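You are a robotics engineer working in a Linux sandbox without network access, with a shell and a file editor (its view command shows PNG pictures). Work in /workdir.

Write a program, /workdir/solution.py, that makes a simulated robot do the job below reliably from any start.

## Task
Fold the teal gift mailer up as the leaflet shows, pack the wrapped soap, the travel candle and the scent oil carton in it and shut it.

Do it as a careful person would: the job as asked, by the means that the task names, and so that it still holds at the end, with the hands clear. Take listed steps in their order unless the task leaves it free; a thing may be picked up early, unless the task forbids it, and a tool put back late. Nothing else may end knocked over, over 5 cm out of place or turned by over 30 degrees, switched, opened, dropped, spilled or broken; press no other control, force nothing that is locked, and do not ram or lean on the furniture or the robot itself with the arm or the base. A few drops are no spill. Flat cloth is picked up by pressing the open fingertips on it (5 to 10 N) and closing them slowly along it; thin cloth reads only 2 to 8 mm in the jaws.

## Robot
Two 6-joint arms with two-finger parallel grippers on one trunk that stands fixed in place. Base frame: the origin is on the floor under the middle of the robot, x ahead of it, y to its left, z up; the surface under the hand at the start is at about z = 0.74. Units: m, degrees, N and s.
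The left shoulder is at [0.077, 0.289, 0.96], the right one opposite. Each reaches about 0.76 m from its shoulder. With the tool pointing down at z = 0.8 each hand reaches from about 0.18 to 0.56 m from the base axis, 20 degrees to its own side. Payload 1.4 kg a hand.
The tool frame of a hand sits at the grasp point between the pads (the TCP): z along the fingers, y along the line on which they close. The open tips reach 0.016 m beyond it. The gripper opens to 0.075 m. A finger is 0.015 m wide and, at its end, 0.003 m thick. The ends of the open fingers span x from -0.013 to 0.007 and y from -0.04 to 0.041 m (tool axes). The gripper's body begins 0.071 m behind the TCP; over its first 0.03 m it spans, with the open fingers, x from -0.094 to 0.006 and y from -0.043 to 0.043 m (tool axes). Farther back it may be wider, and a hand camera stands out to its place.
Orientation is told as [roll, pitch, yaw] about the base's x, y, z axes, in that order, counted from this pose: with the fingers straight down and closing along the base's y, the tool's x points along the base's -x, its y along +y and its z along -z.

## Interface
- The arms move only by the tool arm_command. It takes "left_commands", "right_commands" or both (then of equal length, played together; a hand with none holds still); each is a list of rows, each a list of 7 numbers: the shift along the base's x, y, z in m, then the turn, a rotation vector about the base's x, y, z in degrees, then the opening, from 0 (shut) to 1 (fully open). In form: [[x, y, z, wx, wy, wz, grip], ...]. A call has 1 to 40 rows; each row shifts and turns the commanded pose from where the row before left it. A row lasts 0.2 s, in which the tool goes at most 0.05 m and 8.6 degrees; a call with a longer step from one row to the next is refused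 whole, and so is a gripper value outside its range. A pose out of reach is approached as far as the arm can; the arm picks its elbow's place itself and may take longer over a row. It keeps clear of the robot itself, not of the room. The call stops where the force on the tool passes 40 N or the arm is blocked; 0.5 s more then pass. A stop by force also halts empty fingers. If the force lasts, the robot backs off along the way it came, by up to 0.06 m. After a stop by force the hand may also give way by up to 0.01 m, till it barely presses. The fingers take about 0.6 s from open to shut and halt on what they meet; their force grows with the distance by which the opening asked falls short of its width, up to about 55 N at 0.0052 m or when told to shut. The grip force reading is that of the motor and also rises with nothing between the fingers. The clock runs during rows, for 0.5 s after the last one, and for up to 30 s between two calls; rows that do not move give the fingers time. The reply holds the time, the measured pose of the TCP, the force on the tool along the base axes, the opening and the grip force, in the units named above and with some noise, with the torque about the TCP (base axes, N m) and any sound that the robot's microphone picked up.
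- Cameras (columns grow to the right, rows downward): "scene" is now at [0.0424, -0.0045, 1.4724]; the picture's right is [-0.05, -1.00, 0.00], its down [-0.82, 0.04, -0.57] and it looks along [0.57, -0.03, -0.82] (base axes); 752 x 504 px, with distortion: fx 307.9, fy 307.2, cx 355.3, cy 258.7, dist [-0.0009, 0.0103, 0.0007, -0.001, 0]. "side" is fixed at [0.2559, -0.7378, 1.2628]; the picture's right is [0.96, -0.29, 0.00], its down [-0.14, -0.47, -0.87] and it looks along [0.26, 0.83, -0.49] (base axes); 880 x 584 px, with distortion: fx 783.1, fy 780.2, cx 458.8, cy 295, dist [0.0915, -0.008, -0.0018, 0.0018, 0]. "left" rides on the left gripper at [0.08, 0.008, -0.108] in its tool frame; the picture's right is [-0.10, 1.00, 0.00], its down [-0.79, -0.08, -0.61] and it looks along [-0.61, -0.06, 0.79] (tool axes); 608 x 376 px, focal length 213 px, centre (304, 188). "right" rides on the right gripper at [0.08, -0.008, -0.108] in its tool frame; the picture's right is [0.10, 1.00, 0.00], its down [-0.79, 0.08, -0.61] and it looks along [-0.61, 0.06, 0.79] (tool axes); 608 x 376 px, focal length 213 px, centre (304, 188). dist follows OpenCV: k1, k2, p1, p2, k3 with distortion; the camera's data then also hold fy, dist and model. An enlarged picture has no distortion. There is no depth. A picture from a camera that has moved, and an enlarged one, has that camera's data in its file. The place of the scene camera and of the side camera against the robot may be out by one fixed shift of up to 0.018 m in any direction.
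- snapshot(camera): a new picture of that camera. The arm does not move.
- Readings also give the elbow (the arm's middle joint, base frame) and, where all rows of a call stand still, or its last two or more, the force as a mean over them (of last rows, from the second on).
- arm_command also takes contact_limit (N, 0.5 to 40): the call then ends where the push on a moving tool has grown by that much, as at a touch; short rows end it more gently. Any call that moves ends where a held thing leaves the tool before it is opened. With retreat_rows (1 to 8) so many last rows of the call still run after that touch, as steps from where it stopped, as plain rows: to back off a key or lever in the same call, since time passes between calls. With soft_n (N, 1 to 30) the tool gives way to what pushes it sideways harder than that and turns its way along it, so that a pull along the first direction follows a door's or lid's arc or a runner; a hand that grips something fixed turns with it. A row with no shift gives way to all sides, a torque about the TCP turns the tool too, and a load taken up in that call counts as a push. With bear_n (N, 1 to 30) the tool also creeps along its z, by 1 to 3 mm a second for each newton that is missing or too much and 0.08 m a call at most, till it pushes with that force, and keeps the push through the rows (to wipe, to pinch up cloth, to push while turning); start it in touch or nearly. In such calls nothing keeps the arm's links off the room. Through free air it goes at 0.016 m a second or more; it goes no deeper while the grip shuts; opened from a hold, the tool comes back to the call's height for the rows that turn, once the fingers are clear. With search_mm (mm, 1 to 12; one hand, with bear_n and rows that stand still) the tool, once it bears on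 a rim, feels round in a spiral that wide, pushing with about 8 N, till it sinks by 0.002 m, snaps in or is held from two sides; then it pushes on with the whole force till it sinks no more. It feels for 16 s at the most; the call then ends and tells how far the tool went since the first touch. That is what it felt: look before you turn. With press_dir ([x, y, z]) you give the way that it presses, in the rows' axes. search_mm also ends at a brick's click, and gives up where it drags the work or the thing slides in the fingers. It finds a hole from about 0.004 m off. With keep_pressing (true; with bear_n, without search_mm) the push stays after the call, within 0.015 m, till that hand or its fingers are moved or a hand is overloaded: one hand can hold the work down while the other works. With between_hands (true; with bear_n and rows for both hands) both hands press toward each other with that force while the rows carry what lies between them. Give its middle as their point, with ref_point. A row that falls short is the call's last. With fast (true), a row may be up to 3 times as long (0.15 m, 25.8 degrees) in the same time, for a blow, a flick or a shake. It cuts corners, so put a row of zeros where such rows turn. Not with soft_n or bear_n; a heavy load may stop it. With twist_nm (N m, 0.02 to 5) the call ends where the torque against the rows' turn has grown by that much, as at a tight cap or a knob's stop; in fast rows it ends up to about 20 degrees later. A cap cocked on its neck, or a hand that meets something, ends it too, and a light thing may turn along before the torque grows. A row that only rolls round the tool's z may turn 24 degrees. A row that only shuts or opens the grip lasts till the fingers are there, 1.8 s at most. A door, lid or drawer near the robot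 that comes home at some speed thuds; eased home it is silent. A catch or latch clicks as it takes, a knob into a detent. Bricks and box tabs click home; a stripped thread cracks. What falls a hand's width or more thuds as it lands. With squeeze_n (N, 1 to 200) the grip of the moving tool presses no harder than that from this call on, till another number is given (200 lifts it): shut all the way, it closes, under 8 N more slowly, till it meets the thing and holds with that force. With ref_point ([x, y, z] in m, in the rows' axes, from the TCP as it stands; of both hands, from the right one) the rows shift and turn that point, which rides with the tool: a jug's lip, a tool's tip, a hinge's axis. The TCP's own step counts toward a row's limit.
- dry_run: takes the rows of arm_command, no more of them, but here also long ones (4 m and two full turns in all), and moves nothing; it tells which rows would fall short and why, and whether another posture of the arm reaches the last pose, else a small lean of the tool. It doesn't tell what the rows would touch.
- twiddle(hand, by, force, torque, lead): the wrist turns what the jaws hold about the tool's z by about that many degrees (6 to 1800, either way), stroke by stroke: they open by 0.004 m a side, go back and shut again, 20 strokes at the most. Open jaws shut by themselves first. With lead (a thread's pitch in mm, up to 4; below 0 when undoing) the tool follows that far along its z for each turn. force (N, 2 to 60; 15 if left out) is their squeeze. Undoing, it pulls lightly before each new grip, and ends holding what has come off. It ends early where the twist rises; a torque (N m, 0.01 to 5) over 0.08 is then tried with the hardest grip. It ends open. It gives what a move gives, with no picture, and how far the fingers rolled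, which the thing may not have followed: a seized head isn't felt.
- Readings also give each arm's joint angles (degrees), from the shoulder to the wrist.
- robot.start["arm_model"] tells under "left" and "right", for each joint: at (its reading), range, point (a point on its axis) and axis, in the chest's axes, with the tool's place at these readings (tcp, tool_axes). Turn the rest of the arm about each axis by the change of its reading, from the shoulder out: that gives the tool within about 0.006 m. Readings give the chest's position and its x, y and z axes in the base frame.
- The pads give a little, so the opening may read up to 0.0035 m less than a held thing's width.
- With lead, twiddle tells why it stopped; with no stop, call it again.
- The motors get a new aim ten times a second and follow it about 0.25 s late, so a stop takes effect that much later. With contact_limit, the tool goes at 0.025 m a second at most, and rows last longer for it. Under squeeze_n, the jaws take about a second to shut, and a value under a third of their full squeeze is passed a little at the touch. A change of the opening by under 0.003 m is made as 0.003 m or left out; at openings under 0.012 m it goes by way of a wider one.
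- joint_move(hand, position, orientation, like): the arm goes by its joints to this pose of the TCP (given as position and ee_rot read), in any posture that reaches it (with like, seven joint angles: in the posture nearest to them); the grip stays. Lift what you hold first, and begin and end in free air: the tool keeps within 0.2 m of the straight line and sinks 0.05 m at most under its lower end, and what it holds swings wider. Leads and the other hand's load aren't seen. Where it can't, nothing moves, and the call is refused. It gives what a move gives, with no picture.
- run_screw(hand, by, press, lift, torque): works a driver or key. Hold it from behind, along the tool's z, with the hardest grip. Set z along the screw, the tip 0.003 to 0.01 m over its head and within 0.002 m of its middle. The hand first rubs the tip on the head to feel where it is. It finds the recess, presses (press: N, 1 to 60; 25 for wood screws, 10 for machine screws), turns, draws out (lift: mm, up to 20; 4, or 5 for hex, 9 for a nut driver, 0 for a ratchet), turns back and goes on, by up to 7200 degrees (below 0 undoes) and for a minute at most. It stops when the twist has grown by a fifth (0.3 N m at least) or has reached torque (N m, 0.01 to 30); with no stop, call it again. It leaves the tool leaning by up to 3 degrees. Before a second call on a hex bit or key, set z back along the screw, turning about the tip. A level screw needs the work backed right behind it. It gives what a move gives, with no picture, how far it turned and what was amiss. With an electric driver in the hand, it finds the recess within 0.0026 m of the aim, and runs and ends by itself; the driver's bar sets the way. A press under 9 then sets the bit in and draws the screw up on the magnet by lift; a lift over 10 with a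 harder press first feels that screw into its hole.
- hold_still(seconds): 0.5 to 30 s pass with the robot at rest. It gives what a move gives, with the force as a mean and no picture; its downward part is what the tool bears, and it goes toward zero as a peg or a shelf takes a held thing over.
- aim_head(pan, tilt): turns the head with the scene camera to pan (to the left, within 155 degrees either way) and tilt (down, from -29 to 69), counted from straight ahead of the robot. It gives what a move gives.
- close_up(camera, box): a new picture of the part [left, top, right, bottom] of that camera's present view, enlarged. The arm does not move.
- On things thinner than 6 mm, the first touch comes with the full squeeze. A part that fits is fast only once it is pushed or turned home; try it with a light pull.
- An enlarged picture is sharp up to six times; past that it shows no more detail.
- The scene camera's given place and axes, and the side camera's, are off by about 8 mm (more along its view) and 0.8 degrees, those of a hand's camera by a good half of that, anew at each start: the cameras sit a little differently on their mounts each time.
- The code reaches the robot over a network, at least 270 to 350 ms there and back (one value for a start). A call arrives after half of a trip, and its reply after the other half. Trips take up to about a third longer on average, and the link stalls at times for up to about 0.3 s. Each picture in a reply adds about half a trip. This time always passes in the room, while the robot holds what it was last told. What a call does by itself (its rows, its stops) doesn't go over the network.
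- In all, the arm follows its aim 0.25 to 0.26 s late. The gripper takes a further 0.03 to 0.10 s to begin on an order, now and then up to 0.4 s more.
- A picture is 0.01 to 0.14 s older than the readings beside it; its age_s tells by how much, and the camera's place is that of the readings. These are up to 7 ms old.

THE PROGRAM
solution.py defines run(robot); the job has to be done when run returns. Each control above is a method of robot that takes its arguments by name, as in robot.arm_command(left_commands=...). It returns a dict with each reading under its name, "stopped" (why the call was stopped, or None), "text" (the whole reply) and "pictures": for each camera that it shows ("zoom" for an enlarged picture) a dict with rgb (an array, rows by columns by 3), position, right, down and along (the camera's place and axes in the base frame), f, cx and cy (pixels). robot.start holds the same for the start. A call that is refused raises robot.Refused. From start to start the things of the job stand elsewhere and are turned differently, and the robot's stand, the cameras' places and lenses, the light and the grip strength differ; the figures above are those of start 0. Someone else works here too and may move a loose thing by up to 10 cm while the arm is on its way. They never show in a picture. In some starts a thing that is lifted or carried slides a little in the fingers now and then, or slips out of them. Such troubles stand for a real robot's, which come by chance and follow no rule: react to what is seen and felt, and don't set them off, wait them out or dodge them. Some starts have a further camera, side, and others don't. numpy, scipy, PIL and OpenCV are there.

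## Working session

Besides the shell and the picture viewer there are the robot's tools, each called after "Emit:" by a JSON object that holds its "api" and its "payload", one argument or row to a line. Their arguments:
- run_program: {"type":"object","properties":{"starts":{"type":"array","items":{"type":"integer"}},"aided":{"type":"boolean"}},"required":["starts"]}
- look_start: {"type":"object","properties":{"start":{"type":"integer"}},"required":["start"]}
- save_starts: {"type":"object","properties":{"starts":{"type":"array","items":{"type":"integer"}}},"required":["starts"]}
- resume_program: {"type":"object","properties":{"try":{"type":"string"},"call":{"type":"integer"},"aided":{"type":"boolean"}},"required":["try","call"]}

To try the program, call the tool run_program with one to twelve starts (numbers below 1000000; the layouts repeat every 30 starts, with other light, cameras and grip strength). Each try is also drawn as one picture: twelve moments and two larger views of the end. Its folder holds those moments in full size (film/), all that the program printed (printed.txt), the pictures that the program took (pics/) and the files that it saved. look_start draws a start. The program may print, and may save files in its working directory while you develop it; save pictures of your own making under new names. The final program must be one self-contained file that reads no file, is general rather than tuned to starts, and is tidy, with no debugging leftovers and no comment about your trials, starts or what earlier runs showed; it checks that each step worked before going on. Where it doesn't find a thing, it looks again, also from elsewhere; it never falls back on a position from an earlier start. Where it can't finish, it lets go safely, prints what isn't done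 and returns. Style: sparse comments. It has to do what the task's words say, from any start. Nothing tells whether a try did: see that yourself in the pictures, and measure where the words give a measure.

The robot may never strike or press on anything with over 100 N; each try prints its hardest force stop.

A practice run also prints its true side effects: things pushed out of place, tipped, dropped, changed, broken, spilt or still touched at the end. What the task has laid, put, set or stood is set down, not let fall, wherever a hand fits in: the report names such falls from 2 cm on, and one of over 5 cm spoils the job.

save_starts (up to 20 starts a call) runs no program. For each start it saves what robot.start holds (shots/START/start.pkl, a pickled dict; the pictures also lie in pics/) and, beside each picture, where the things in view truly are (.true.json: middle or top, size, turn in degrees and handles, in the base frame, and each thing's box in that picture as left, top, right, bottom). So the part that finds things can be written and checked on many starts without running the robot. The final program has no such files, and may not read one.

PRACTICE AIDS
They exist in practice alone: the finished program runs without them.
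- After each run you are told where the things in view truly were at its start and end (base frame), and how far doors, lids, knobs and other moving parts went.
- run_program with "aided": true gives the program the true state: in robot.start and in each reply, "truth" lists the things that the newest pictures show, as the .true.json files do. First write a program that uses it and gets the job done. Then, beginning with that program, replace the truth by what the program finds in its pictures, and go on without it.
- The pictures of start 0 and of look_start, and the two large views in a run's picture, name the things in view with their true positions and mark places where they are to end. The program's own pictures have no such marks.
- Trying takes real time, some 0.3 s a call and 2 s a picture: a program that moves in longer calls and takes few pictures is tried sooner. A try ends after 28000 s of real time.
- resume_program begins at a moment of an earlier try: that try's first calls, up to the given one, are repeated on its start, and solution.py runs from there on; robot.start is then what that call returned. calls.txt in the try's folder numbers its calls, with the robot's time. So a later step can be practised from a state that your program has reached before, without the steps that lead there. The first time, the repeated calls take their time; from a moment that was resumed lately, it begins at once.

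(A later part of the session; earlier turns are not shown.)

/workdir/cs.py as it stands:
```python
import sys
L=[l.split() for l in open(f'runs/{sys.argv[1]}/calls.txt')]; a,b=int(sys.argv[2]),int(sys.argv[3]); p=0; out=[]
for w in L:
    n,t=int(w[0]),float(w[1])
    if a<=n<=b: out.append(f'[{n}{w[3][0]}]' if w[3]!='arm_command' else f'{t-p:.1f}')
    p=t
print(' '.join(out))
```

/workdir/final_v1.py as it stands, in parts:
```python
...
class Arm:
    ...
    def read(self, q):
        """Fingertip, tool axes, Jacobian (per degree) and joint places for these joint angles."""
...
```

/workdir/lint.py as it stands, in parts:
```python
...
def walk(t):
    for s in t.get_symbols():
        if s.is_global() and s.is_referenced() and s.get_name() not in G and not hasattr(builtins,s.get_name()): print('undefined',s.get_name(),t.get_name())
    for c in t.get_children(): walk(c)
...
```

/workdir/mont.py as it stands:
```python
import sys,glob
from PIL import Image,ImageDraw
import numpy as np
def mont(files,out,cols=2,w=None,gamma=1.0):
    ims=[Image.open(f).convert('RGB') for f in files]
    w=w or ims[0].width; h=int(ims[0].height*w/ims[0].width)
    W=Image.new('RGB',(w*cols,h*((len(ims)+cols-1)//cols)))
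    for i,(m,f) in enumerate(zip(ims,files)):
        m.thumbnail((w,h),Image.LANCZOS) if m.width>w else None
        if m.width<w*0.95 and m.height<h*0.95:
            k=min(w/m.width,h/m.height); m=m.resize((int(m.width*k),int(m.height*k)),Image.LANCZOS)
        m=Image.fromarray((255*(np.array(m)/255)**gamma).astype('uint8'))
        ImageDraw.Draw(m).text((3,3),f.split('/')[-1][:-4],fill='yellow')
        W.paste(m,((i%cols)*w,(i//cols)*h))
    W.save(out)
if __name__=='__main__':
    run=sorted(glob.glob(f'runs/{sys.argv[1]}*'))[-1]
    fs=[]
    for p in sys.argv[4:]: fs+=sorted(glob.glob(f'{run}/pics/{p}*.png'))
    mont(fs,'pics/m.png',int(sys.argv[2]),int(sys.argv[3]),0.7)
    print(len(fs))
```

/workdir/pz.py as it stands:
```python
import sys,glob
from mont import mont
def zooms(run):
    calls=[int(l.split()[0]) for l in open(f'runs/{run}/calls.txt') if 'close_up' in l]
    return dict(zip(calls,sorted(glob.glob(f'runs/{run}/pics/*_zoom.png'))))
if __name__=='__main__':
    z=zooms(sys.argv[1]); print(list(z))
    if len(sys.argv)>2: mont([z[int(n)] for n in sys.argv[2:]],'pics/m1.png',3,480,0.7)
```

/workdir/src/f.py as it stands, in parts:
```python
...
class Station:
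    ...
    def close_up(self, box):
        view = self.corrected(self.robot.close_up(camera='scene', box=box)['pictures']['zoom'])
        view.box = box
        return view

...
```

View /workdir/pics/m1.png

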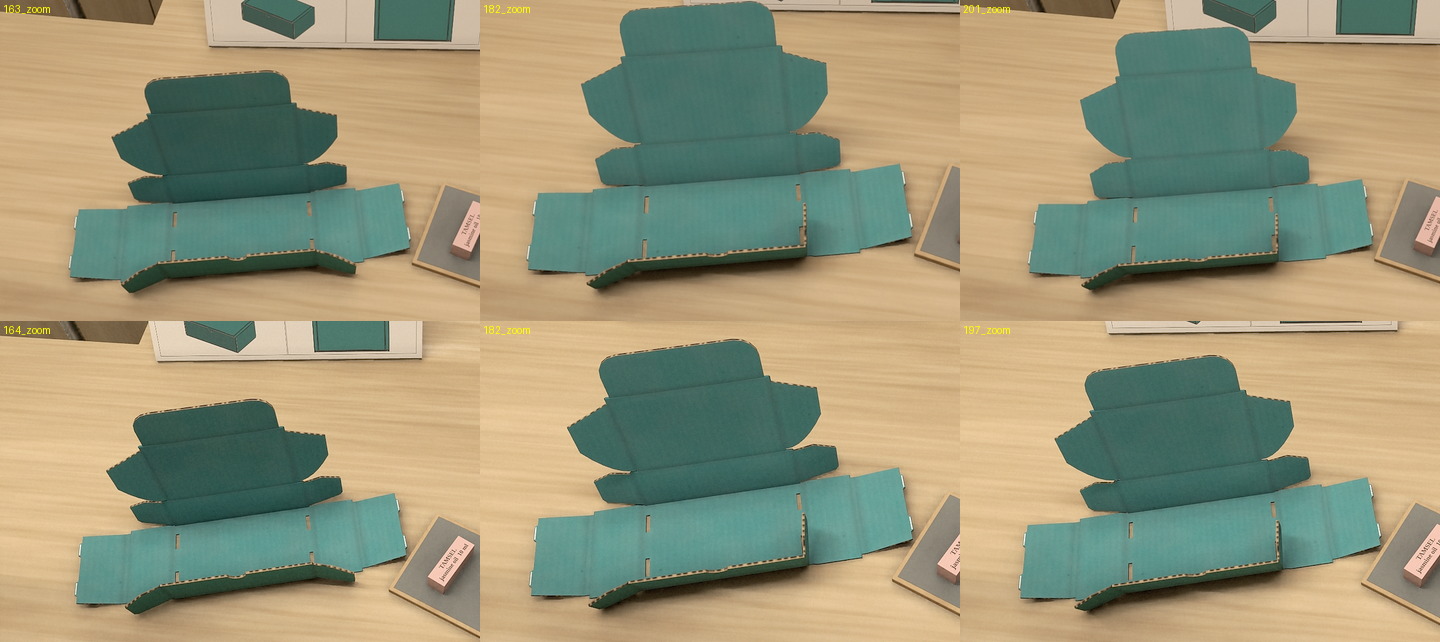

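```bash
cd /workdir && for r in 086 087; do ls runs/${r}_start126/pics | grep -v true | grep json | head -18 | tr '\n' ' '; echo; cat runs/${r}_start126/pics/007_left.json | tr -d '\n ' | cut -c1-420; echo;  cat runs/${r}_start126/pics/004_zoom.json | tr -d '\n ' | cut -c1-420; echo; head -36 runs/${r}_start126/calls.txt | awk '{printf "%s ",$2}'; echo; done; ls runs/086_start126/film; grep -n "dev" runs/086_start126/solution.py; cat src/e.py | head -80
```

```text
000_left.json 000_right.json 000_scene.json 000_side.json 003_scene.json 004_zoom.json 005_scene.json 007_left.json 010_left.json 013_left.json 015_left.json 018_left.json 021_left.json 025_right.json 027_right.json 030_right.json 032_right.json 035_right.json 
{"position":[0.2554,0.3214,1.0166],"right":[0.0262,0.9996,0.0106],"down":[0.6718,-0.0255,0.7403],"along":[0.7403,-0.0122,-0.6721],"f":212.6,"cx":304.0,"cy":188.0,"age_s":0.026}

{"position":[0.0346,0.0086,1.465],"right":[0.1058,-0.9944,0.0],"down":[-0.8607,-0.0916,-0.5008],"along":[0.498,0.053,-0.8656],"f":1020.9,"cx":720.2,"cy":249.0,"age_s":0.041}

2.1 3.7 4.0 4.7 5.2 7.7 8.0 11.2 11.6 16.3 16.6 20.3 20.6 24.5 24.8 30.2 30.5 34.0 38.0 38.3 41.6 41.9 46.5 46.8 50.3 50.6 54.4 54.7 57.8 58.1 62.3 62.7 63.1 67.4 67.7 74.2 
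000_left.json 000_right.json 000_scene.json 000_side.json 003_scene.json 004_zoom.json 005_scene.json 007_left.json 010_left.json 013_left.json 015_left.json 018_left.json 021_left.json 025_right.json 027_right.json 030_right.json 032_right.json 035_right.json 
{"position":[0.2551,0.3212,1.0168],"right":[0.0312,0.9994,0.0154],"down":[0.6724,-0.0325,0.7394],"along":[0.7395,-0.0127,-0.673],"f":212.6,"cx":304.0,"cy":188.0,"age_s":0.02}

{"position":[0.0346,0.0086,1.465],"right":[0.1058,-0.9944,0.0],"down":[-0.8607,-0.0916,-0.5008],"along":[0.498,0.053,-0.8656],"f":1020.9,"cx":720.2,"cy":249.0,"age_s":0.047}

2.1 3.7 4.0 4.7 5.3 7.7 8.0 11.3 11.6 16.4 16.7 20.4 20.7 24.6 24.9 30.0 30.4 33.9 37.9 38.2 41.5 41.8 46.4 46.7 50.2 50.5 54.3 54.6 57.8 58.1 62.2 62.6 63.1 67.5 67.8 74.2 
00_0s.png
01_16s.png
02_46s.png
03_74s.png
04_100s.png
05_137s.png
06_174s.png
07_222s.png
08_289s.png
09_364s.png
10_455s.png
11_541s.png
# ---------------------------------------------------------------- calibration

FINGER_CORNER = vec(6.5, 2.0, 16) - TIP  # the corner of a finger that its camera sees uppermost


class Sighting:
    """One picture of the flat blank from a hand, with the arm's readings."""

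    def __init__(self, picture, q, reading, gap):
        self.view, self.q, self.gap = View(picture), q, gap
        tip, rot = reading
        self.lens = rot.T @ self.view.rot, (self.view.eye - tip) @ rot

    def mount(self, arm):
        return self.lens[0] @ from_rotvec(arm.lens_turn), self.lens[1] + arm.lens_shift

    def expected(self, arm):
        (tip, rot, _, _), (lens_rot, lens_at) = arm.true(self.q), self.mount(arm)
        return rot @ lens_rot, tip + rot @ lens_at

    def fingertip(self, arm, sign):
        lens_rot, lens_at = self.mount(arm)
        seen = (FINGER_CORNER * [1, sign, 1] + sign * self.gap / 2 * EY - lens_at) @ lens_rot
        return self.view.centre + self.view.f * seen[:2] / seen[2]

    def misfit(self, arm):
        rot, eye = self.expected(arm)
        tip_in_camera = -self.lens[1] @ self.lens[0]
        return np.r_[to_rotvec(self.view.rot @ rot.T) / 0.15,
                     (self.view.eye - eye + (self.view.rot - rot) @ tip_in_camera) / 0.7]


def fit_arm(arm, sightings, fingertips=()):
    """Joint offsets, base shift and camera mount that explain the pictures. Returns the misfit of each."""
    leeway = np.r_[1.5, 0.7, 0.7, 3, 3, 3, [15] * 3, [0.5] * 3, [5] * 3]

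    def misfits(x):
        arm.offsets, arm.shift, arm.lens_turn, arm.lens_shift = np.split(x * leeway, [6, 9, 12])
        return np.concatenate([s.misfit(arm) for s in sightings] + [x] + [
            (s.fingertip(arm, sign) - pixel) / 0.3 for s, sign, pixel in fingertips])

    x = np.r_[arm.offsets, arm.shift, arm.lens_turn, arm.lens_shift] / leeway
    for tolerance in (1e3, 10, 3, 3):
        errors = misfits(x)
        jacobian = np.array([(misfits(x + 1e-4 * e) - errors) / 1e-4 for e in np.eye(len(x))]).T
        weights = (1 + (errors / tolerance) ** 2) ** -0.5
        x = x - np.linalg.lstsq(jacobian * weights[:, None], errors * weights, rcond=None)[0]
    misfits(x)
    return [abs(s.misfit(arm)).max() for s in sightings]


def find_fingertips(arm, sightings):
    found = []
    for signs, group in (((0,), [s for s in sightings if s.gap < 3]), (SIDES, [s for s in sightings if s.gap > 70])):
        if len(group) > 1:
            rgb = np.max([s.view.rgb for s in group], 0)
            found += [(group[0], sign, find_fingertip(rgb, group[0].fingertip(arm, sign))) for sign in signs]
    return [f for f in found if f[2] is not None]


def locate_camera(arm, sighting, mailer, rough):
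    """Find the hand's camera against the blank; False if the picture does not tell."""
    view = sighting.view
    view.rot, view.eye = sighting.expected(arm)
    if rough:
        slide_onto_card(mailer, view)
    share, count = fit_edges(mailer, view, [20, 20, 16, 12, 8, 6, 4, 3, 2, 2], camera=(3, 15))
    return share > 0.4 and count > 90
```

```bash
cd /workdir && python3 - <<'E'
import ast
def names(src):
    out=set()
    for n in ast.parse(src).body:
        if isinstance(n,(ast.FunctionDef,ast.ClassDef)): out.add(n.name)
        elif isinstance(n,(ast.Assign,ast.For)):
            for t in ast.walk(n):
                if isinstance(t,ast.Name) and isinstance(t.ctx,ast.Store): out.add(t.id)
    return out
print(names(open('final_v1.py').read())&names(open('src/dev.py').read()))
from pz import *
a,b=zooms('086_start126'),zooms('087_start126')
mont([a[137],a[153],'runs/086_start126/film/09_364s.png',b[140],b[142],'runs/086_start126/film/10_455s.png'],'pics/m1.png',3,480,0.7)
E
```

```text
set()
```

View /workdir/pics/m1.png

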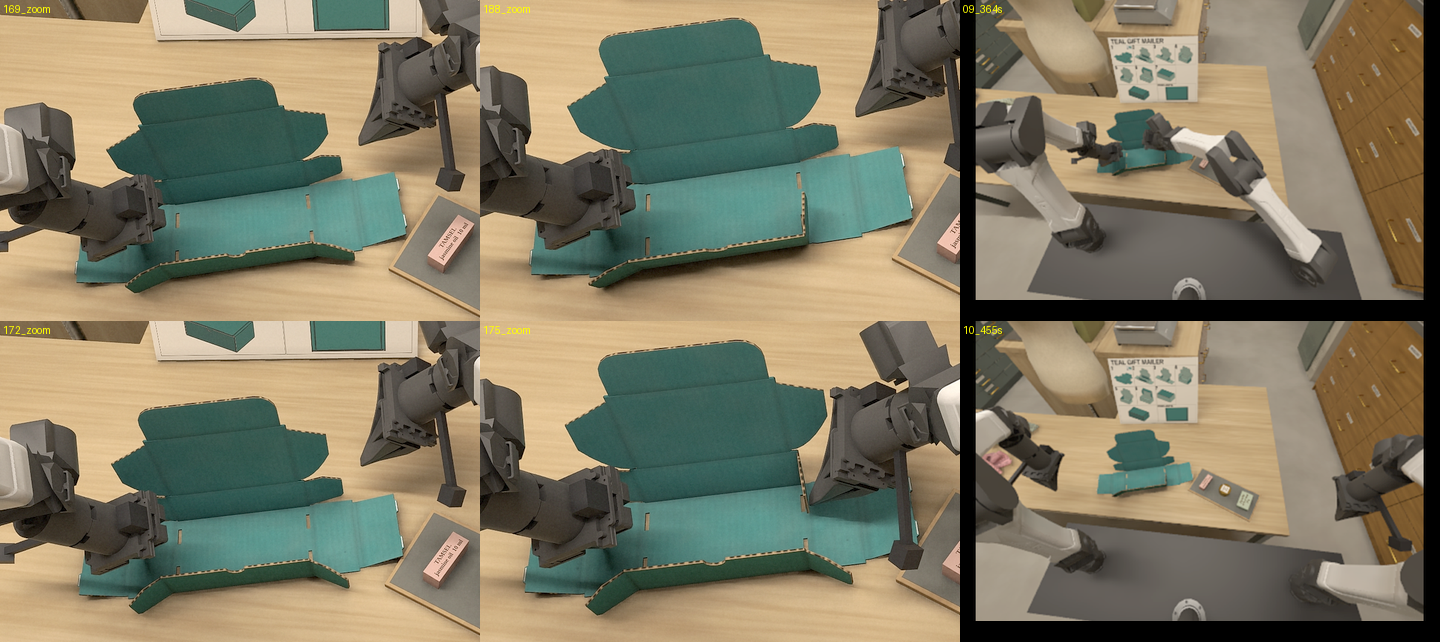

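```bash
cd /workdir && cat > solution.py <<'E'
def show(r,tag):
    print(tag,{k:v for k,v in r.items() if k in('heard','stopped','clock','right_position','right_ee_rot','right_contact_force')})
    print('   ',{t['name'][17:]:t['now'] for t in r.get('truth',[]) if 'now' in t and ('right' in t['name'] or t['name'].endswith(('front wall','back wall','lid')))})
def run(robot):
    show(robot.start,'start')
    show(robot.close_up(camera='scene',box=[280,120,520,280]),'pic')
    robot.snapshot(camera='left'); robot.snapshot(camera='right')
E
```

```text
(no output)
```

Emit:
{"api": "resume_program", "payload": {
  "try": "086_start126",
  "call": 138,
  "aided": true
}}

```text
start 126: the program ran to its end; ended at 344 s after 3 calls; force stops 0; side effects: gift mailer left side is still touched; picture: runs/089_start126/film.png
truly, at the start (base frame, m): teal gift mailer middle [0.384, 0.332, 0.741], turned -63.0 degrees; wrapped soap middle [0.345, -0.182, 0.759], turned -21.0 degrees; teal gift mailer inside top [0.387, 0.334, 0.743], turned -63.0 degrees; travel candle middle [0.384, -0.101, 0.761], turned -24.0 degrees; scent oil carton middle [0.412, -0.02, 0.761], turned -29.0 degrees; teal gift mailer right front ear middle [0.363, 0.194, 0.741], turned to -0.0 degrees (shut 90.0, open 0.0); teal gift mailer front wall middle [0.311, 0.295, 0.741], turned to 0.0 degrees (shut 90.0, open 0.0); teal gift mailer right outer wall middle [0.438, 0.224, 0.741], turned to -0.0 degrees (shut 90.0, open 0.0); teal gift mailer right wall top middle [0.452, 0.196, 0.741], turned to 0.0 degrees (shut 90.0, open 0.0); teal gift mailer right inner wall middle [0.466, 0.169, 0.741], turned to 0.0 degrees (shut 90.0, open 0.0); teal gift mailer left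 front ear middle [0.261, 0.397, 0.741], turned to -0.0 degrees (shut 90.0, open 0.0); teal gift mailer right back ear middle [0.506, 0.267, 0.741], turned to 0.0 degrees (shut 90.0, open 0.0); teal gift mailer back wall middle [0.456, 0.369, 0.741], turned to -0.0 degrees (shut 90.0, open 0.0); teal gift mailer left outer wall middle [0.329, 0.44, 0.741], turned to -0.0 degrees (shut 90.0, open 0.0); teal gift mailer left wall top middle [0.315, 0.467, 0.741], turned to 0.0 degrees (shut 90.0, open 0.0); teal gift mailer left back ear middle [0.404, 0.469, 0.741], turned to 0.0 degrees (shut 90.0, open 0.0)
truly, at the end (base frame, m): teal gift mailer middle [0.417, 0.249, 0.741], turned -75.0 degrees; wrapped soap middle [0.345, -0.182, 0.759], turned -21.0 degrees; teal gift mailer inside top [0.421, 0.25, 0.743], turned -75.0 degrees; travel candle middle [0.384, -0.101, 0.761], turned -24.0 degrees; scent oil carton middle [0.412, -0.02, 0.761], turned -29.0 degrees; teal gift mailer left outer wall middle [0.385, 0.366, 0.741], turned to -0.0 degrees (shut 90.0, open 0.0); teal gift mailer left wall top middle [0.377, 0.396, 0.741], turned to 0.4 degrees (shut 90.0, open 0.0); teal gift mailer right outer wall middle [0.449, 0.132, 0.742], turned to 0.0 degrees (shut 90.0, open 0.0); teal gift mailer left inner wall middle [0.369, 0.424, 0.748], turned to 14.0 degrees (shut 90.0, open 0.0); teal gift mailer right wall top middle [0.457, 0.103, 0.742], turned to 0.7 degrees (shut 90.0, open 0.0); teal gift mailer right back ear middle [0.51, 0.158, 0.766], turned to -16.0 degrees (shut 90.0, open 0.0); teal gift mailer left front ear middle [0.325, 0.34, 0.766], turned to -16.6 degrees (shut 90.0, open 0.0); teal gift mailer right front ear middle [0.384, 0.123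, 0.766], turned to -16.7 degrees (shut 90.0, open 0.0); teal gift mailer left back ear middle [0.45, 0.375, 0.766], turned to -15.8 degrees (shut 90.0, open 0.0); teal gift mailer right inner wall middle [0.465, 0.074, 0.747], turned to 11.5 degrees (shut 90.0, open 0.0); teal gift mailer right lid wing middle [0.515, 0.17, 0.848], turned to 0.0 degrees (shut 90.0, open 0.0)
truly, parts that move: teal gift mailer right front ear turns from 90 (shut) to 0 (open) degrees: -0 at the start, -32 to -0 on the way, -16.7 at the end; teal gift mailer front wall turns from 90 (shut) to 0 (open) degrees: 0 at the start, 0 to 148.5 on the way, 80.6 at the end; teal gift mailer right outer wall turns from 90 (shut) to 0 (open) degrees: -0 at the start, -0.1 to 4.9 on the way, 0 at the end; teal gift mailer right wall top turns from 90 (shut) to 0 (open) degrees: 0 at the start, 0 to 6.9 on the way, 0.7 at the end; teal gift mailer right inner wall turns from 90 (shut) to 0 (open) degrees: 0 at the start, 0 to 33.2 on the way, 11.5 at the end; teal gift mailer left front ear turns from 90 (shut) to 0 (open) degrees: -0 at the start, -32 to -0 on the way, -16.6 at the end; teal gift mailer right back ear turns from 90 (shut) to 0 (open) degrees: 0 at the start, -32.8 to 0.7 on the way, -16 at the end; teal gift mailer back wall turns from 90 (shut) to 0 (open) degrees: -0 at the start, -0 to 150.5 on the way, 86.6 at the end
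start {'stopped': None, 'clock': 342.0, 'right_position': [0.4409, 0.1604, 0.7823], 'right_ee_rot': [49.0, -18.6, 12.8], 'right_contact_force': [-3.6, -3.5, 1.0]}
    {'right outer wall': 0.0, 'right wall top': 0.7, 'right back ear': -16.0, 'right front ear': -16.7, 'right inner wall': 11.5, 'right lid wing': 0.0}
pic {'stopped': None}
    {'right outer wall': 0.0, 'right wall top': 0.7, 'right back ear': -16.0, 'right front ear': -16.7, 'right inner wall': 11.5, 'right lid wing': 0.0}
```

```bash
cd /workdir && python3 cs.py 086_start128 160 367; echo; python3 cs.py 086_start124 300 520;  echo; python3 cs.py 086_start145 330 560
```

```text
5.2 3.5 [162c] 2.1 5.3 4.1 3.4 3.8 2.1 3.7 [170c] 5.2 [172c] 3.8 5.0 [175c] 1.9 2.1 5.8 1.5 2.2 2.0 1.7 1.9 2.1 3.1 4.6 2.6 5.3 3.5 [190c] 6.3 [192c] 1.8 3.4 2.9 3.7 [197c] 4.5 2.6 3.5 5.9 3.1 2.8 4.5 3.0 2.1 2.5 3.7 [209c] 6.4 [211c] 1.9 3.1 2.9 3.7 [216c] 4.2 3.0 2.0 2.5 3.8 [222c] 6.8 [224c] 4.8 4.1 [227c] 4.1 3.1 4.4 [231c] 1.8 2.1 5.8 1.5 1.5 1.5 1.4 2.2 2.1 1.1 2.5 2.3 3.5 3.8 [246c] 7.7 [248c] 5.0 3.9 [251c] 1.7 3.6 1.6 1.4 1.6 1.6 2.1 4.5 4.4 2.1 1.5 1.8 2.0 3.3 6.0 4.8 4.1 4.5 [270c] 7.7 [272c] 1.9 3.1 1.2 2.3 3.3 3.4 [279c] 7.3 [281c] 4.9 3.9 [284c] 5.0 1.5 1.5 1.7 2.2 4.3 4.5 2.0 1.5 1.5 1.5 3.2 5.8 4.7 4.1 4.4 [301c] 7.7 [303c] 4.7 4.0 [306c] 4.8 1.6 1.4 1.8 2.1 4.3 4.4 2.2 1.5 1.5 1.5 3.3 5.5 4.5 4.2 4.3 [323c] 7.3 [325c] 2.0 3.1 1.1 2.3 2.8 3.4 [332c] 7.4 [334c] 4.9 3.9 [337c] 4.9 1.5 1.5 1.4 1.3 1.9 2.1 4.3 4.5 2.1 1.5 1.5 1.5 3.3 5.5 4.5 4.1 4.4 [356c] 7.5 [358c] 1.8 3.2 1.1 1.9 3.0 3.3 [365c] 3.0 1.3

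2.7 [301c] 3.2 [303c] 4.2 2.1 2.0 3.4 [308c] [309c] 4.2 [311c] 1.8 1.9 1.6 4.4 [316c] 2.2 4.2 4.0 2.3 3.2 2.8 4.5 [324c] 4.6 [326c] 1.8 3.0 2.8 4.5 [331c] 1.8 1.8 1.3 1.0 1.2 1.1 1.1 1.4 1.1 1.0 1.3 1.2 1.2 1.2 1.2 1.2 1.1 1.2 1.3 4.7 2.0 2.5 3.0 [355c] 5.6 [357c] 1.8 3.1 3.4 3.5 [362c] 1.8 1.9 1.0 1.2 1.2 1.1 1.0 1.4 1.0 1.1 1.2 1.3 1.2 1.3 1.3 1.2 1.3 4.6 2.3 2.4 3.4 [384c] 5.2 [386c] 1.8 2.2 4.0 [390c] 2.6 2.2 1.1 1.0 1.2 1.0 1.5 1.0 1.1 1.2 1.2 1.1 1.0 1.3 1.1 3.4 3.5 3.6 [409c] 4.0 [411c] [412s] 3.0 5.3 [415c] 1.7 2.3 4.5 [419c] 2.0 1.6 1.0 1.1 1.0 1.6 1.0 1.1 1.0 1.0 1.0 1.3 1.0 1.0 1.6 1.0 1.0 1.6 2.5 1.6 3.5 2.1 3.4 3.3 [444c] [445s] [446c] [447s] [448c] 4.3 [450c] [451s] 3.0 5.2 [454c] 1.8 2.3 5.1 [458c] 1.6 1.1 1.1 1.6 1.2 1.3 1.3 1.0 1.1 1.6 1.2 1.0 1.0 1.3 1.0 1.0 2.9 1.0 2.4 4.1 3.4 3.1 [481c] [482s] [483c] [484s] [485c] 4.2 [487c] [488s] 2.9 5.3 [491c] 1.9 2.3 5.1 [495c] 1.6 1.5 1.6 1.0 1.2 1.2 1.5 1.1 1.0 1.0 1.3 1.0 1.1 1.3 1.1 1.3 2.8 1.1 2.2 4.1 3.4 3.1 [518c] 4.3 [520c]

4.0 [331c] 3.9 1.9 2.0 4.1 [336c] [337c] 4.1 [339c] 1.8 1.8 1.8 1.6 4.5 [345c] 2.2 4.2 4.2 2.4 3.1 2.8 4.3 [353c] 4.6 [355c] 1.8 3.0 2.8 4.6 [360c] 1.8 1.8 1.2 1.0 1.2 1.0 1.1 1.4 1.1 1.0 1.2 1.2 1.0 1.2 1.3 1.2 1.0 1.2 1.2 4.9 2.0 2.4 3.3 [384c] 5.7 [386c] 1.8 2.8 3.4 3.6 [391c] 1.8 1.8 1.0 1.0 1.2 1.0 1.0 1.4 1.0 1.0 1.3 1.2 1.0 1.2 1.0 1.2 1.3 1.2 4.7 2.3 2.4 3.2 [414c] 5.5 [416c] 1.8 1.8 2.2 4.2 [421c] 2.6 1.6 1.6 1.0 1.0 1.2 1.0 1.5 1.0 1.0 1.4 1.0 1.0 1.2 1.2 1.1 3.4 3.4 3.6 [441c] 4.5 [443c] [444s] 3.1 5.5 [447c] 1.8 2.2 4.8 [451c] 1.9 1.5 1.1 1.0 1.5 1.0 1.0 1.5 1.2 1.3 1.0 1.0 1.5 1.0 1.0 1.5 1.1 1.0 2.4 1.6 3.1 1.8 3.4 3.6 [476c] [477s] [478c] [479s] [480c] 4.3 [482c] [483s] 3.0 5.4 [486c] 1.8 2.2 5.1 [490c] 1.6 1.0 1.0 1.5 1.1 1.3 1.5 1.0 1.0 1.0 1.2 1.2 1.2 1.0 1.0 1.2 1.0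 1.0 2.7 1.0 2.4 4.0 3.5 3.2 [515c] [516s] [517c] [518s] [519c] 4.5 [521c] [522s] 3.0 5.5 [525c] 1.7 1.8 2.3 5.1 [530c] 1.4 1.5 1.0 1.6 1.2 1.2 1.3 1.0 1.1 1.2 1.0 1.0 1.2 1.4 1.0 1.3 1.0 1.0 2.8 1.1 2.4 4.0 3.4 3.3 [555c] [556s] [557c] [558s] [559c] 4.5
```

```bash
cd /workdir && python3 - <<'E'
from pz import *
import glob
a,b,c=zooms('086_start128'),zooms('086_start124'),zooms('086_start145')
def hand(run,k): return sorted(glob.glob(f'runs/{run}/pics/*_right.png'))[k]
print([f[-13:] for f in sorted(glob.glob('runs/086_start124/pics/*_right.png'))][-7:])
mont([a[222],a[246],a[270],a[365],b[409],hand('086_start124',-6),b[444],hand('086_start124',-5),c[441],hand('086_start145',-6),c[476],hand('086_start145',-5)],'pics/m1.png',4,440,0.7)
E
```

```text
['344_right.png', '464_right.png', '504_right.png', '542_right.png', '576_right.png', '616_right.png', '655_right.png']
```

View /workdir/pics/m1.png

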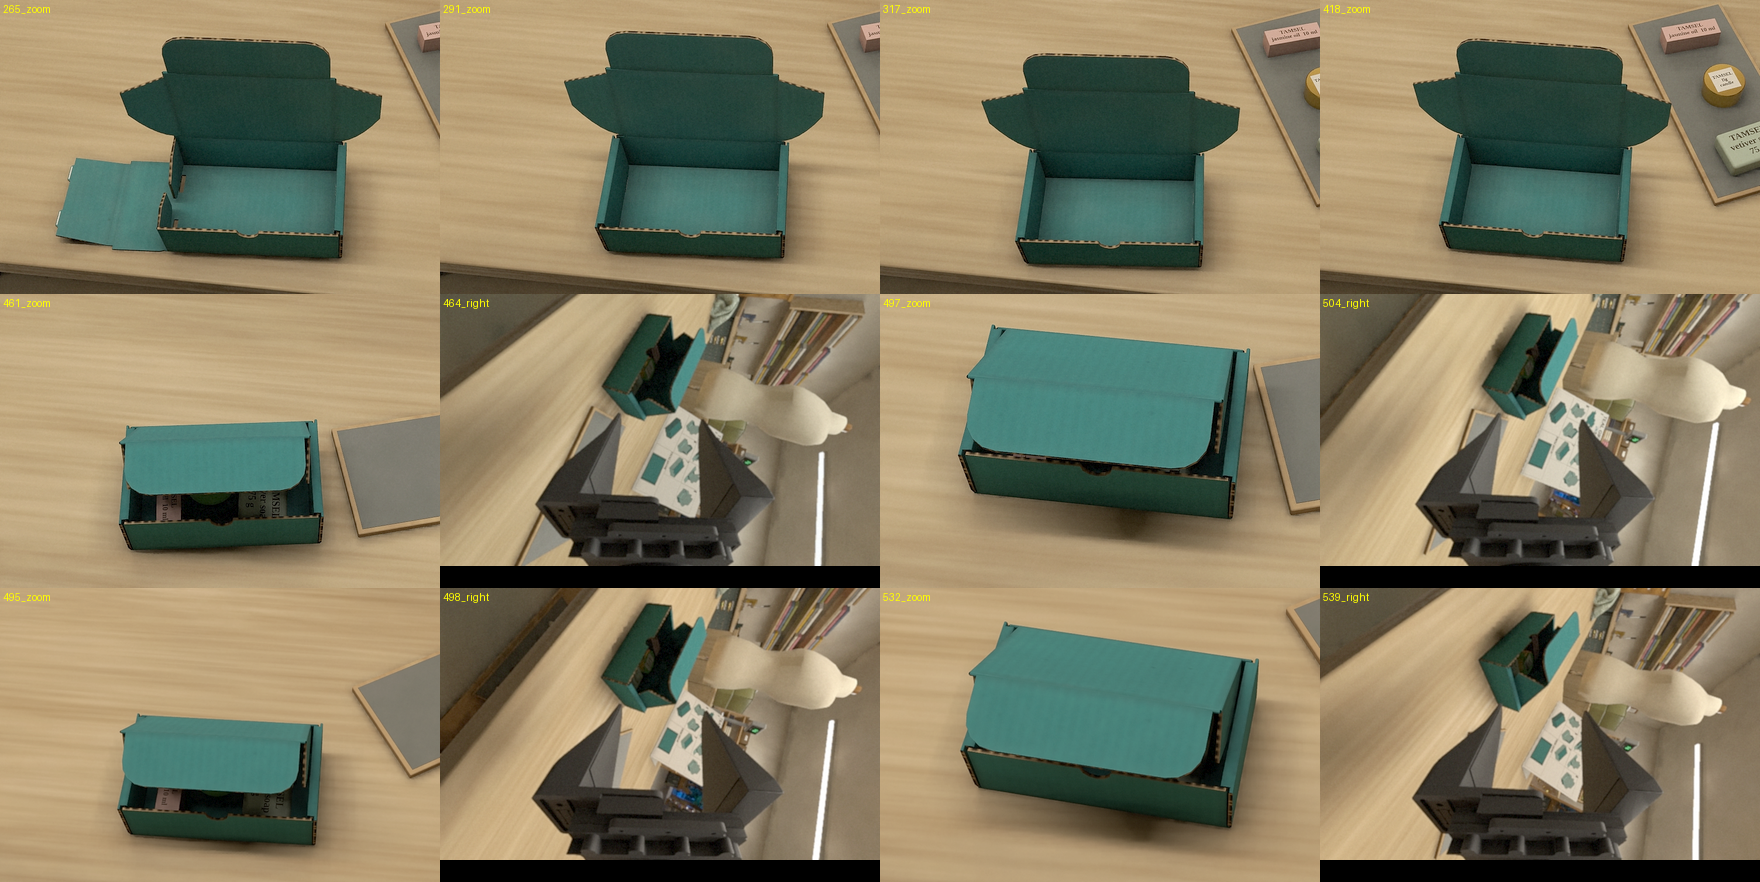

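```bash
cd /workdir && cat > st.py <<'E'
import sys,glob,re
for d in sorted(sum([glob.glob(f'runs/{a}*') for a in sys.argv[1:]],[])):
    out=[]; step=''; last=None
    for l in open(d+'/printed.txt'):
        if l.startswith('=='): step=l.split()[1]; 
        if l.startswith('==') and step.startswith(('crease','tuck_in','press_lid')): out.append('| '+step[:4])
        if not step.startswith(('crease','tuck_in','press_lid')): continue
        m=re.match(r'\s+(landed|bearing).*?r:\[\s*(-?\d+)\.\s*(-?\d+)\.\s*(-?\d+)\.',l)
        if m: out.append(f"{m[1][0].upper() if m[1][0]=='b' else ''}{-int(m[3])}/{m[4]}")
        m=re.match(r'\s+confirm ([\d.]+)',l)
        if m: out.append(f'c{float(m[1]):.0f}')
        m=re.match(r'\s+over \(72.*lid=(\d+)',l)
        if m: out.append(f'lid{m[1]}')
        m=re.match(r'\s+pressed (\S+)',l)
        if m: out.append(f'P{m[1]}')
        if 'HALTED' in l: out.append('HALT')
        m=re.match(r'\s+look \d+ \[\s*(\S+)\s+(\S+)\s+(\S+)\s*\]',l)
        if m: out.append(f'({float(m[1]):.0f},{float(m[2]):.0f},{float(m[3]):.0f})')
    print(d[5:8],d[14:],' '.join(out))
E
python3 st.py 082 087
```

```text
082 100 | crea 86/61 B87/61 (420,36,-1) | tuck 87/61 B88/60 lid84 P1.5 (420,39,-1)
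082 105 | crea 84/59 86/60 B86/60 (402,74,-4) | tuck 86/61 87/61 B87/59 lid82 P0.0 (402,77,-5)
082 107 | crea 88/60 B89/60 (428,84,1) | tuck 86/60 88/60 B89/61 lid84 P0.4 (432,84,2)
082 108 | crea 86/60 B86/60 (426,73,3) | tuck 86/61 B87/61 lid82 P-0.1 (426,76,3)
082 110 | crea 87/61 B88/60 (429,52,4) | tuck 87/62 B87/60 lid74 P18.3 (429,52,4) (428,52,3) (428,52,4) | pres P17.7 (428,52,4) | pres P17.7 (428,52,4) | pres P17.8 (428,52,4)
082 116 | crea 86/62 88/62 B87/61 (425,41,-5) | tuck 87/62 B88/58 lid79 P2.2 (429,36,-5)
082 117 
082 118 | crea 88/61 B88/61 (431,96,3) | tuck 90/60 B91/60 lid84 P1.2 (432,98,2)
082 119 | crea 87/60 B88/58 (408,89,2) | tuck 85/60 87/61 B87/63 lid82 P1.1 (407,88,2)
082 90 | crea 87/60 B87/60 (405,53,-0) | tuck 86/61 B85/60 lid84 P-0.2 (404,58,-1)
082 91 | crea 87/60 B88/62 (399,59,0) | tuck 88/60 B88/60 lid83 P0.1 (400,61,-0)
082 97 | crea 87/59 B88/59 (393,104,-1) | tuck 86/61 B88/61 lid83 P1.5 (392,102,-2)
087 124 | crea 87/62 B86/60 (421,123,5) | tuck 87/62 B86/61 lid83 P0.4 (422,126,5)
087 125 | crea 85/63 86/62 87/62 B83/61 92/61 90/61 B86/60 (442,96,3) | tuck 85/62 87/61 B83/62 91/60 90/59 89/58 B87/58 c157 lid73 P19.9 (449,86,-2) (450,86,-2) | pres P5.3 (450,86,-2)
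087 126 | crea 86/61 B83/60 91/58 88/60 B87/55 c337 (426,153,0) | tuck 86/64 86/64 87/64 B84/64 92/62 90/60 B86/60 c198 lid67 P20.3 (432,142,-4) | pres P-0.2 (432,142,-4)
087 128 | crea 85/62 86/62 86/62 B83/60 94/57 90/58 B92/54 86/60 B94/48 83/59 85/60 88/58 B97/45 HALT (395,44,-6) | crea 86/61 87/61 B85/61 (406,52,-2) | tuck 87/61 B84/61 91/58 90/58 B88/57 c210 lid70 P13.5 (405,46,-4) (405,46,-4) | pres P0.7 (405,46,-4)
087 140 | crea 86/62 B86/60 (418,57,0) | tuck 87/61 B87/60 lid84 P0.5 (418,61,-0)
087 143 | crea 85/62 86/61 87/61 B85/59 (431,109,2) | tuck 84/60 86/60 B84/60 lid77 P-0.7 (434,109,4)
087 144 | crea 87/60 B84/59 (438,91,-1) | tuck 87/62 B84/59 lid79 P1.0 (440,93,0)
087 145 
```

```bash
cd /workdir && cat > solution.py <<'E'
def show(r,tag):
    print(tag,{k:v for k,v in r.items() if k in('heard','stopped','clock','left_position','left_ee_rot','left_contact_force','left_finger_gap','left_finger_force','right_position')})
    print('   ',{t['name'][17:]:t['now'] for t in r.get('truth',[]) if 'now' in t and t['name'].endswith(('wing','flap','back wall','lid'))})
def run(robot):
    show(robot.start,'start')
    show(robot.snapshot(camera='left'),'pic'); robot.snapshot(camera='right')
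    try: robot.close_up(camera='side',box=[250,150,650,420])
    except Exception as e: print('no side')
    robot.close_up(camera='scene',box=[280,140,480,275])
E
```

```text
(no output)
```

Emit:
{"api": "resume_program", "payload": {
  "try": "086_start124",
  "call": 433,
  "aided": true
}}

```text
start 124: the program ran to its end; ended at 1016 s after 4 calls; force stops 0; side effects: gift mailer flap is still touched; gift mailer right roll is still touched; picture: runs/090_start124/film.png
truly, at the start (base frame, m): teal gift mailer middle [0.416, 0.211, 0.741], turned -66.0 degrees; wrapped soap middle [0.48, -0.061, 0.759], turned -161.0 degrees; teal gift mailer inside top [0.42, 0.212, 0.743], turned -66.0 degrees; travel candle middle [0.502, -0.149, 0.761], turned -164.0 degrees; scent oil carton middle [0.533, -0.228, 0.761], turned -169.0 degrees; teal gift mailer front wall middle [0.342, 0.177, 0.741], turned to 0.0 degrees (shut 90.0, open 0.0); teal gift mailer right front ear middle [0.39, 0.074, 0.741], turned to -0.0 degrees (shut 90.0, open 0.0); teal gift mailer left front ear middle [0.296, 0.281, 0.741], turned to -0.0 degrees (shut 90.0, open 0.0); teal gift mailer right outer wall middle [0.466, 0.1, 0.741], turned to -0.0 degrees (shut 90.0, open 0.0); teal gift mailer right wall top middle [0.479, 0.072, 0.741], turned to 0.0 degrees (shut 90.0, open 0.0); teal gift mailer left outer wall middle [0.366, 0.321, 0.741], turned to -0.0 degrees (shut 90.0, open 0.0); teal gift mailer right inner wall middle [0.491, 0.045, 0.741], turned to 0.0 degrees (shut 90.0, open 0.0); teal gift mailer back wall middle [0.491, 0.244, 0.741], turned to -0.0 degrees (shut 90.0, open 0.0); teal gift mailer left wall top middle [0.354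, 0.349, 0.741], turned to 0.0 degrees (shut 90.0, open 0.0); teal gift mailer right back ear middle [0.536, 0.14, 0.741], turned to 0.0 degrees (shut 90.0, open 0.0); teal gift mailer left inner wall middle [0.341, 0.376, 0.741], turned to 0.0 degrees (shut 90.0, open 0.0)
truly, at the end (base frame, m): teal gift mailer middle [0.451, 0.104, 0.741], turned -90.0 degrees; wrapped soap middle [0.436, 0.066, 0.753], turned 179.0 degrees; teal gift mailer inside top [0.455, 0.104, 0.743], turned -90.0 degrees; travel candle middle [0.464, 0.121, 0.755], turned 178.0 degrees; scent oil carton middle [0.44, 0.158, 0.755], turned -176.0 degrees; teal gift mailer right wall top middle [0.451, 0.013, 0.797], turned to 85.0 degrees (shut 90.0, open 0.0); teal gift mailer tuck flap middle [0.396, 0.104, 0.799], turned to 81.6 degrees (shut 90.0, open 0.0); teal gift mailer right lid wing middle [0.451, 0.022, 0.79], turned to 92.0 degrees (shut 90.0, open 0.0); teal gift mailer right front ear middle [0.422, 0.013, 0.767], turned to 89.5 degrees (shut 90.0, open 0.0); teal gift mailer right inner wall middle [0.451, 0.017, 0.77], turned to 95.4 degrees (shut 90.0, open 0.0); teal gift mailer right outer wall middle [0.451, 0.01, 0.769], turned to 89.6 degrees (shut 90.0, open 0.0); teal gift mailer lid middle [0.456, 0.104, 0.809], turned to 78.3 degrees (shut 90.0, open 0.0); teal gift mailer front wall middle [0.398, 0.104, 0.769], turned to 91.4 degrees (shut 90.0, open 0.0); teal gift mailer right back ear middle [0.483, 0.014, 0.768], turned to 89.5 degrees (shut 90.0, open 0.0); teal gift mailer left lid wing middle [0.451, 0.185, 0.79], turned to 90.3 degrees (shut 90.0, open 0.0); teal gift mailer left wall top middle [0.451, 0.194, 0.797], turned to 80.2 degrees (shut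 90.0, open 0.0)
truly, parts that move: teal gift mailer front wall turns from 90 (shut) to 0 (open) degrees: 0 at the start, 0 to 148.9 on the way, 91.4 at the end; teal gift mailer right front ear turns from 90 (shut) to 0 (open) degrees: -0 at the start, -33 to 167.7 on the way, 89.5 at the end; teal gift mailer left front ear turns from 90 (shut) to 0 (open) degrees: -0 at the start, -33 to 152.3 on the way, 89.5 at the end; teal gift mailer right outer wall turns from 90 (shut) to 0 (open) degrees: -0 at the start, -0.1 to 91.3 on the way, 89.6 at the end; teal gift mailer right wall top turns from 90 (shut) to 0 (open) degrees: 0 at the start, -0.1 to 85.9 on the way, 85 at the end; teal gift mailer left outer wall turns from 90 (shut) to 0 (open) degrees: -0 at the start, -0.3 to 90.5 on the way, 89.6 at the end; teal gift mailer right inner wall turns from 90 (shut) to 0 (open) degrees: 0 at the start, 0 to 110.9 on the way, 95.4 at the end; teal gift mailer back wall turns from 90 (shut) to 0 (open) degrees: -0 at the start, -0.1 to 147.8 on the way, 90.8 at the end
start {'stopped': None, 'clock': 1013.9, 'left_position': [0.4052, 0.0926, 0.8371], 'left_ee_rot': [45.0, -32.3, -107.6], 'left_contact_force': [-6.0, 1.6, 3.4], 'left_finger_gap': 0.0389, 'left_finger_force': 1.8, 'right_position': [0.4219, 0.0067, 0.8144]}
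    {'tuck flap': 81.6, 'right lid wing': 92.0, 'lid': 78.3, 'left lid wing': 90.3}
pic {'stopped': None}
    {'tuck flap': 81.6, 'right lid wing': 92.0, 'lid': 78.3, 'left lid wing': 90.3}
```

Emit:
{"api": "resume_program", "payload": {
  "try": "086_start145",
  "call": 465,
  "aided": true
}}

```text
start 145: the program ran to its end; ended at 1088 s after 4 calls; force stops 0; side effects: gift mailer flap is still touched; gift mailer right roll is still touched; picture: runs/091_start145/film.png
truly, at the start (base frame, m): teal gift mailer middle [0.447, 0.223, 0.741], turned -99.0 degrees; wrapped soap middle [0.528, -0.04, 0.759], turned -153.0 degrees; teal gift mailer inside top [0.451, 0.222, 0.743], turned -99.0 degrees; travel candle middle [0.562, -0.124, 0.761], turned -156.0 degrees; scent oil carton middle [0.603, -0.198, 0.761], turned -161.0 degrees; teal gift mailer front wall middle [0.367, 0.235, 0.741], turned to 0.0 degrees (shut 90.0, open 0.0); teal gift mailer right front ear middle [0.351, 0.123, 0.741], turned to -0.0 degrees (shut 90.0, open 0.0); teal gift mailer left front ear middle [0.385, 0.347, 0.741], turned to -0.0 degrees (shut 90.0, open 0.0); teal gift mailer right outer wall middle [0.429, 0.103, 0.741], turned to -0.0 degrees (shut 90.0, open 0.0); teal gift mailer right wall top middle [0.425, 0.073, 0.741], turned to 0.0 degrees (shut 90.0, open 0.0); teal gift mailer left outer wall middle [0.465, 0.343, 0.741], turned to -0.0 degrees (shut 90.0, open 0.0); teal gift mailer back wall middle [0.528, 0.211, 0.741], turned to -0.0 degrees (shut 90.0, open 0.0); teal gift mailer right inner wall middle [0.42, 0.043, 0.741], turned to 0.0 degrees (shut 90.0, open 0.0); teal gift mailer left wall top middle [0.47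, 0.373, 0.741], turned to 0.0 degrees (shut 90.0, open 0.0); teal gift mailer right back ear middle [0.51, 0.099, 0.741], turned to 0.0 degrees (shut 90.0, open 0.0); teal gift mailer left inner wall middle [0.474, 0.403, 0.741], turned to 0.0 degrees (shut 90.0, open 0.0)
truly, at the end (base frame, m): teal gift mailer middle [0.429, 0.118, 0.741], turned -94.0 degrees; wrapped soap middle [0.421, 0.075, 0.753], turned 176.0 degrees; teal gift mailer inside top [0.433, 0.117, 0.743], turned -94.0 degrees; travel candle middle [0.447, 0.13, 0.755], turned -168.0 degrees; scent oil carton middle [0.427, 0.174, 0.755], turned 177.0 degrees; teal gift mailer right wall top middle [0.423, 0.029, 0.796], turned to 90.4 degrees (shut 90.0, open 0.0); teal gift mailer tuck flap middle [0.373, 0.122, 0.796], turned to 80.2 degrees (shut 90.0, open 0.0); teal gift mailer right lid wing middle [0.422, 0.036, 0.788], turned to 90.5 degrees (shut 90.0, open 0.0); teal gift mailer right front ear middle [0.393, 0.03, 0.767], turned to 90.0 degrees (shut 90.0, open 0.0); teal gift mailer right outer wall middle [0.422, 0.025, 0.769], turned to 90.4 degrees (shut 90.0, open 0.0); teal gift mailer right inner wall middle [0.423, 0.031, 0.769], turned to 90.1 degrees (shut 90.0, open 0.0); teal gift mailer lid middle [0.433, 0.117, 0.807], turned to 79.4 degrees (shut 90.0, open 0.0); teal gift mailer front wall middle [0.376, 0.121, 0.769], turned to 91.4 degrees (shut 90.0, open 0.0); teal gift mailer right back ear middle [0.453, 0.026, 0.768], turned to 90.0 degrees (shut 90.0, open 0.0); teal gift mailer left lid wing middle [0.434, 0.199, 0.788], turned to 90.9 degrees (shut 90.0, open 0.0); teal gift mailer back wall middle [0.483, 0.114, 0.769], turned to 88.8 degrees (shut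 90.0, open 0.0)
truly, parts that move: teal gift mailer front wall turns from 90 (shut) to 0 (open) degrees: 0 at the start, 0 to 149.4 on the way, 91.4 at the end; teal gift mailer right front ear turns from 90 (shut) to 0 (open) degrees: -0 at the start, -35.1 to 167.2 on the way, 90 at the end; teal gift mailer left front ear turns from 90 (shut) to 0 (open) degrees: -0 at the start, -35.1 to 151.4 on the way, 89.5 at the end; teal gift mailer right outer wall turns from 90 (shut) to 0 (open) degrees: -0 at the start, -0.1 to 90.7 on the way, 90.4 at the end; teal gift mailer right wall top turns from 90 (shut) to 0 (open) degrees: 0 at the start, 0 to 92.1 on the way, 90.4 at the end; teal gift mailer left outer wall turns from 90 (shut) to 0 (open) degrees: -0 at the start, -0.4 to 90.5 on the way, 89.5 at the end; teal gift mailer back wall turns from 90 (shut) to 0 (open) degrees: -0 at the start, -0 to 148.2 on the way, 88.8 at the end; teal gift mailer right inner wall turns from 90 (shut) to 0 (open) degrees: 0 at the start, 0 to 111.2 on the way, 90.1 at the end
start {'stopped': None, 'clock': 1086.0, 'left_position': [0.377, 0.1042, 0.8367], 'left_ee_rot': [48.3, -35.0, -122.1], 'left_contact_force': [-10.1, 3.0, 7.1], 'left_finger_gap': 0.0428, 'left_finger_force': 1.9, 'right_position': [0.3978, 0.0208, 0.8061]}
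    {'tuck flap': 80.2, 'right lid wing': 90.5, 'lid': 79.4, 'left lid wing': 90.9, 'back wall': 88.7}
pic {'stopped': None}
    {'tuck flap': 80.2, 'right lid wing': 90.5, 'lid': 79.4, 'left lid wing': 90.9, 'back wall': 88.7}
```

```bash
cd /workdir && ls runs/090_start124/pics runs/091_start145/pics | grep png | tr '\n' ' ' && python3 - <<'E'
from mont import mont
import glob
fs=[f for r in ('090_start124','091_start145') for f in sorted(glob.glob(f'runs/{r}/pics/*.png'))[-4:]]
mont(fs,'pics/m1.png',4,440,0.7)
E
```

```text
489_left.png 490_right.png 491_zoom.png 492_zoom.png 522_left.png 523_right.png 524_zoom.png 525_zoom.png 
```

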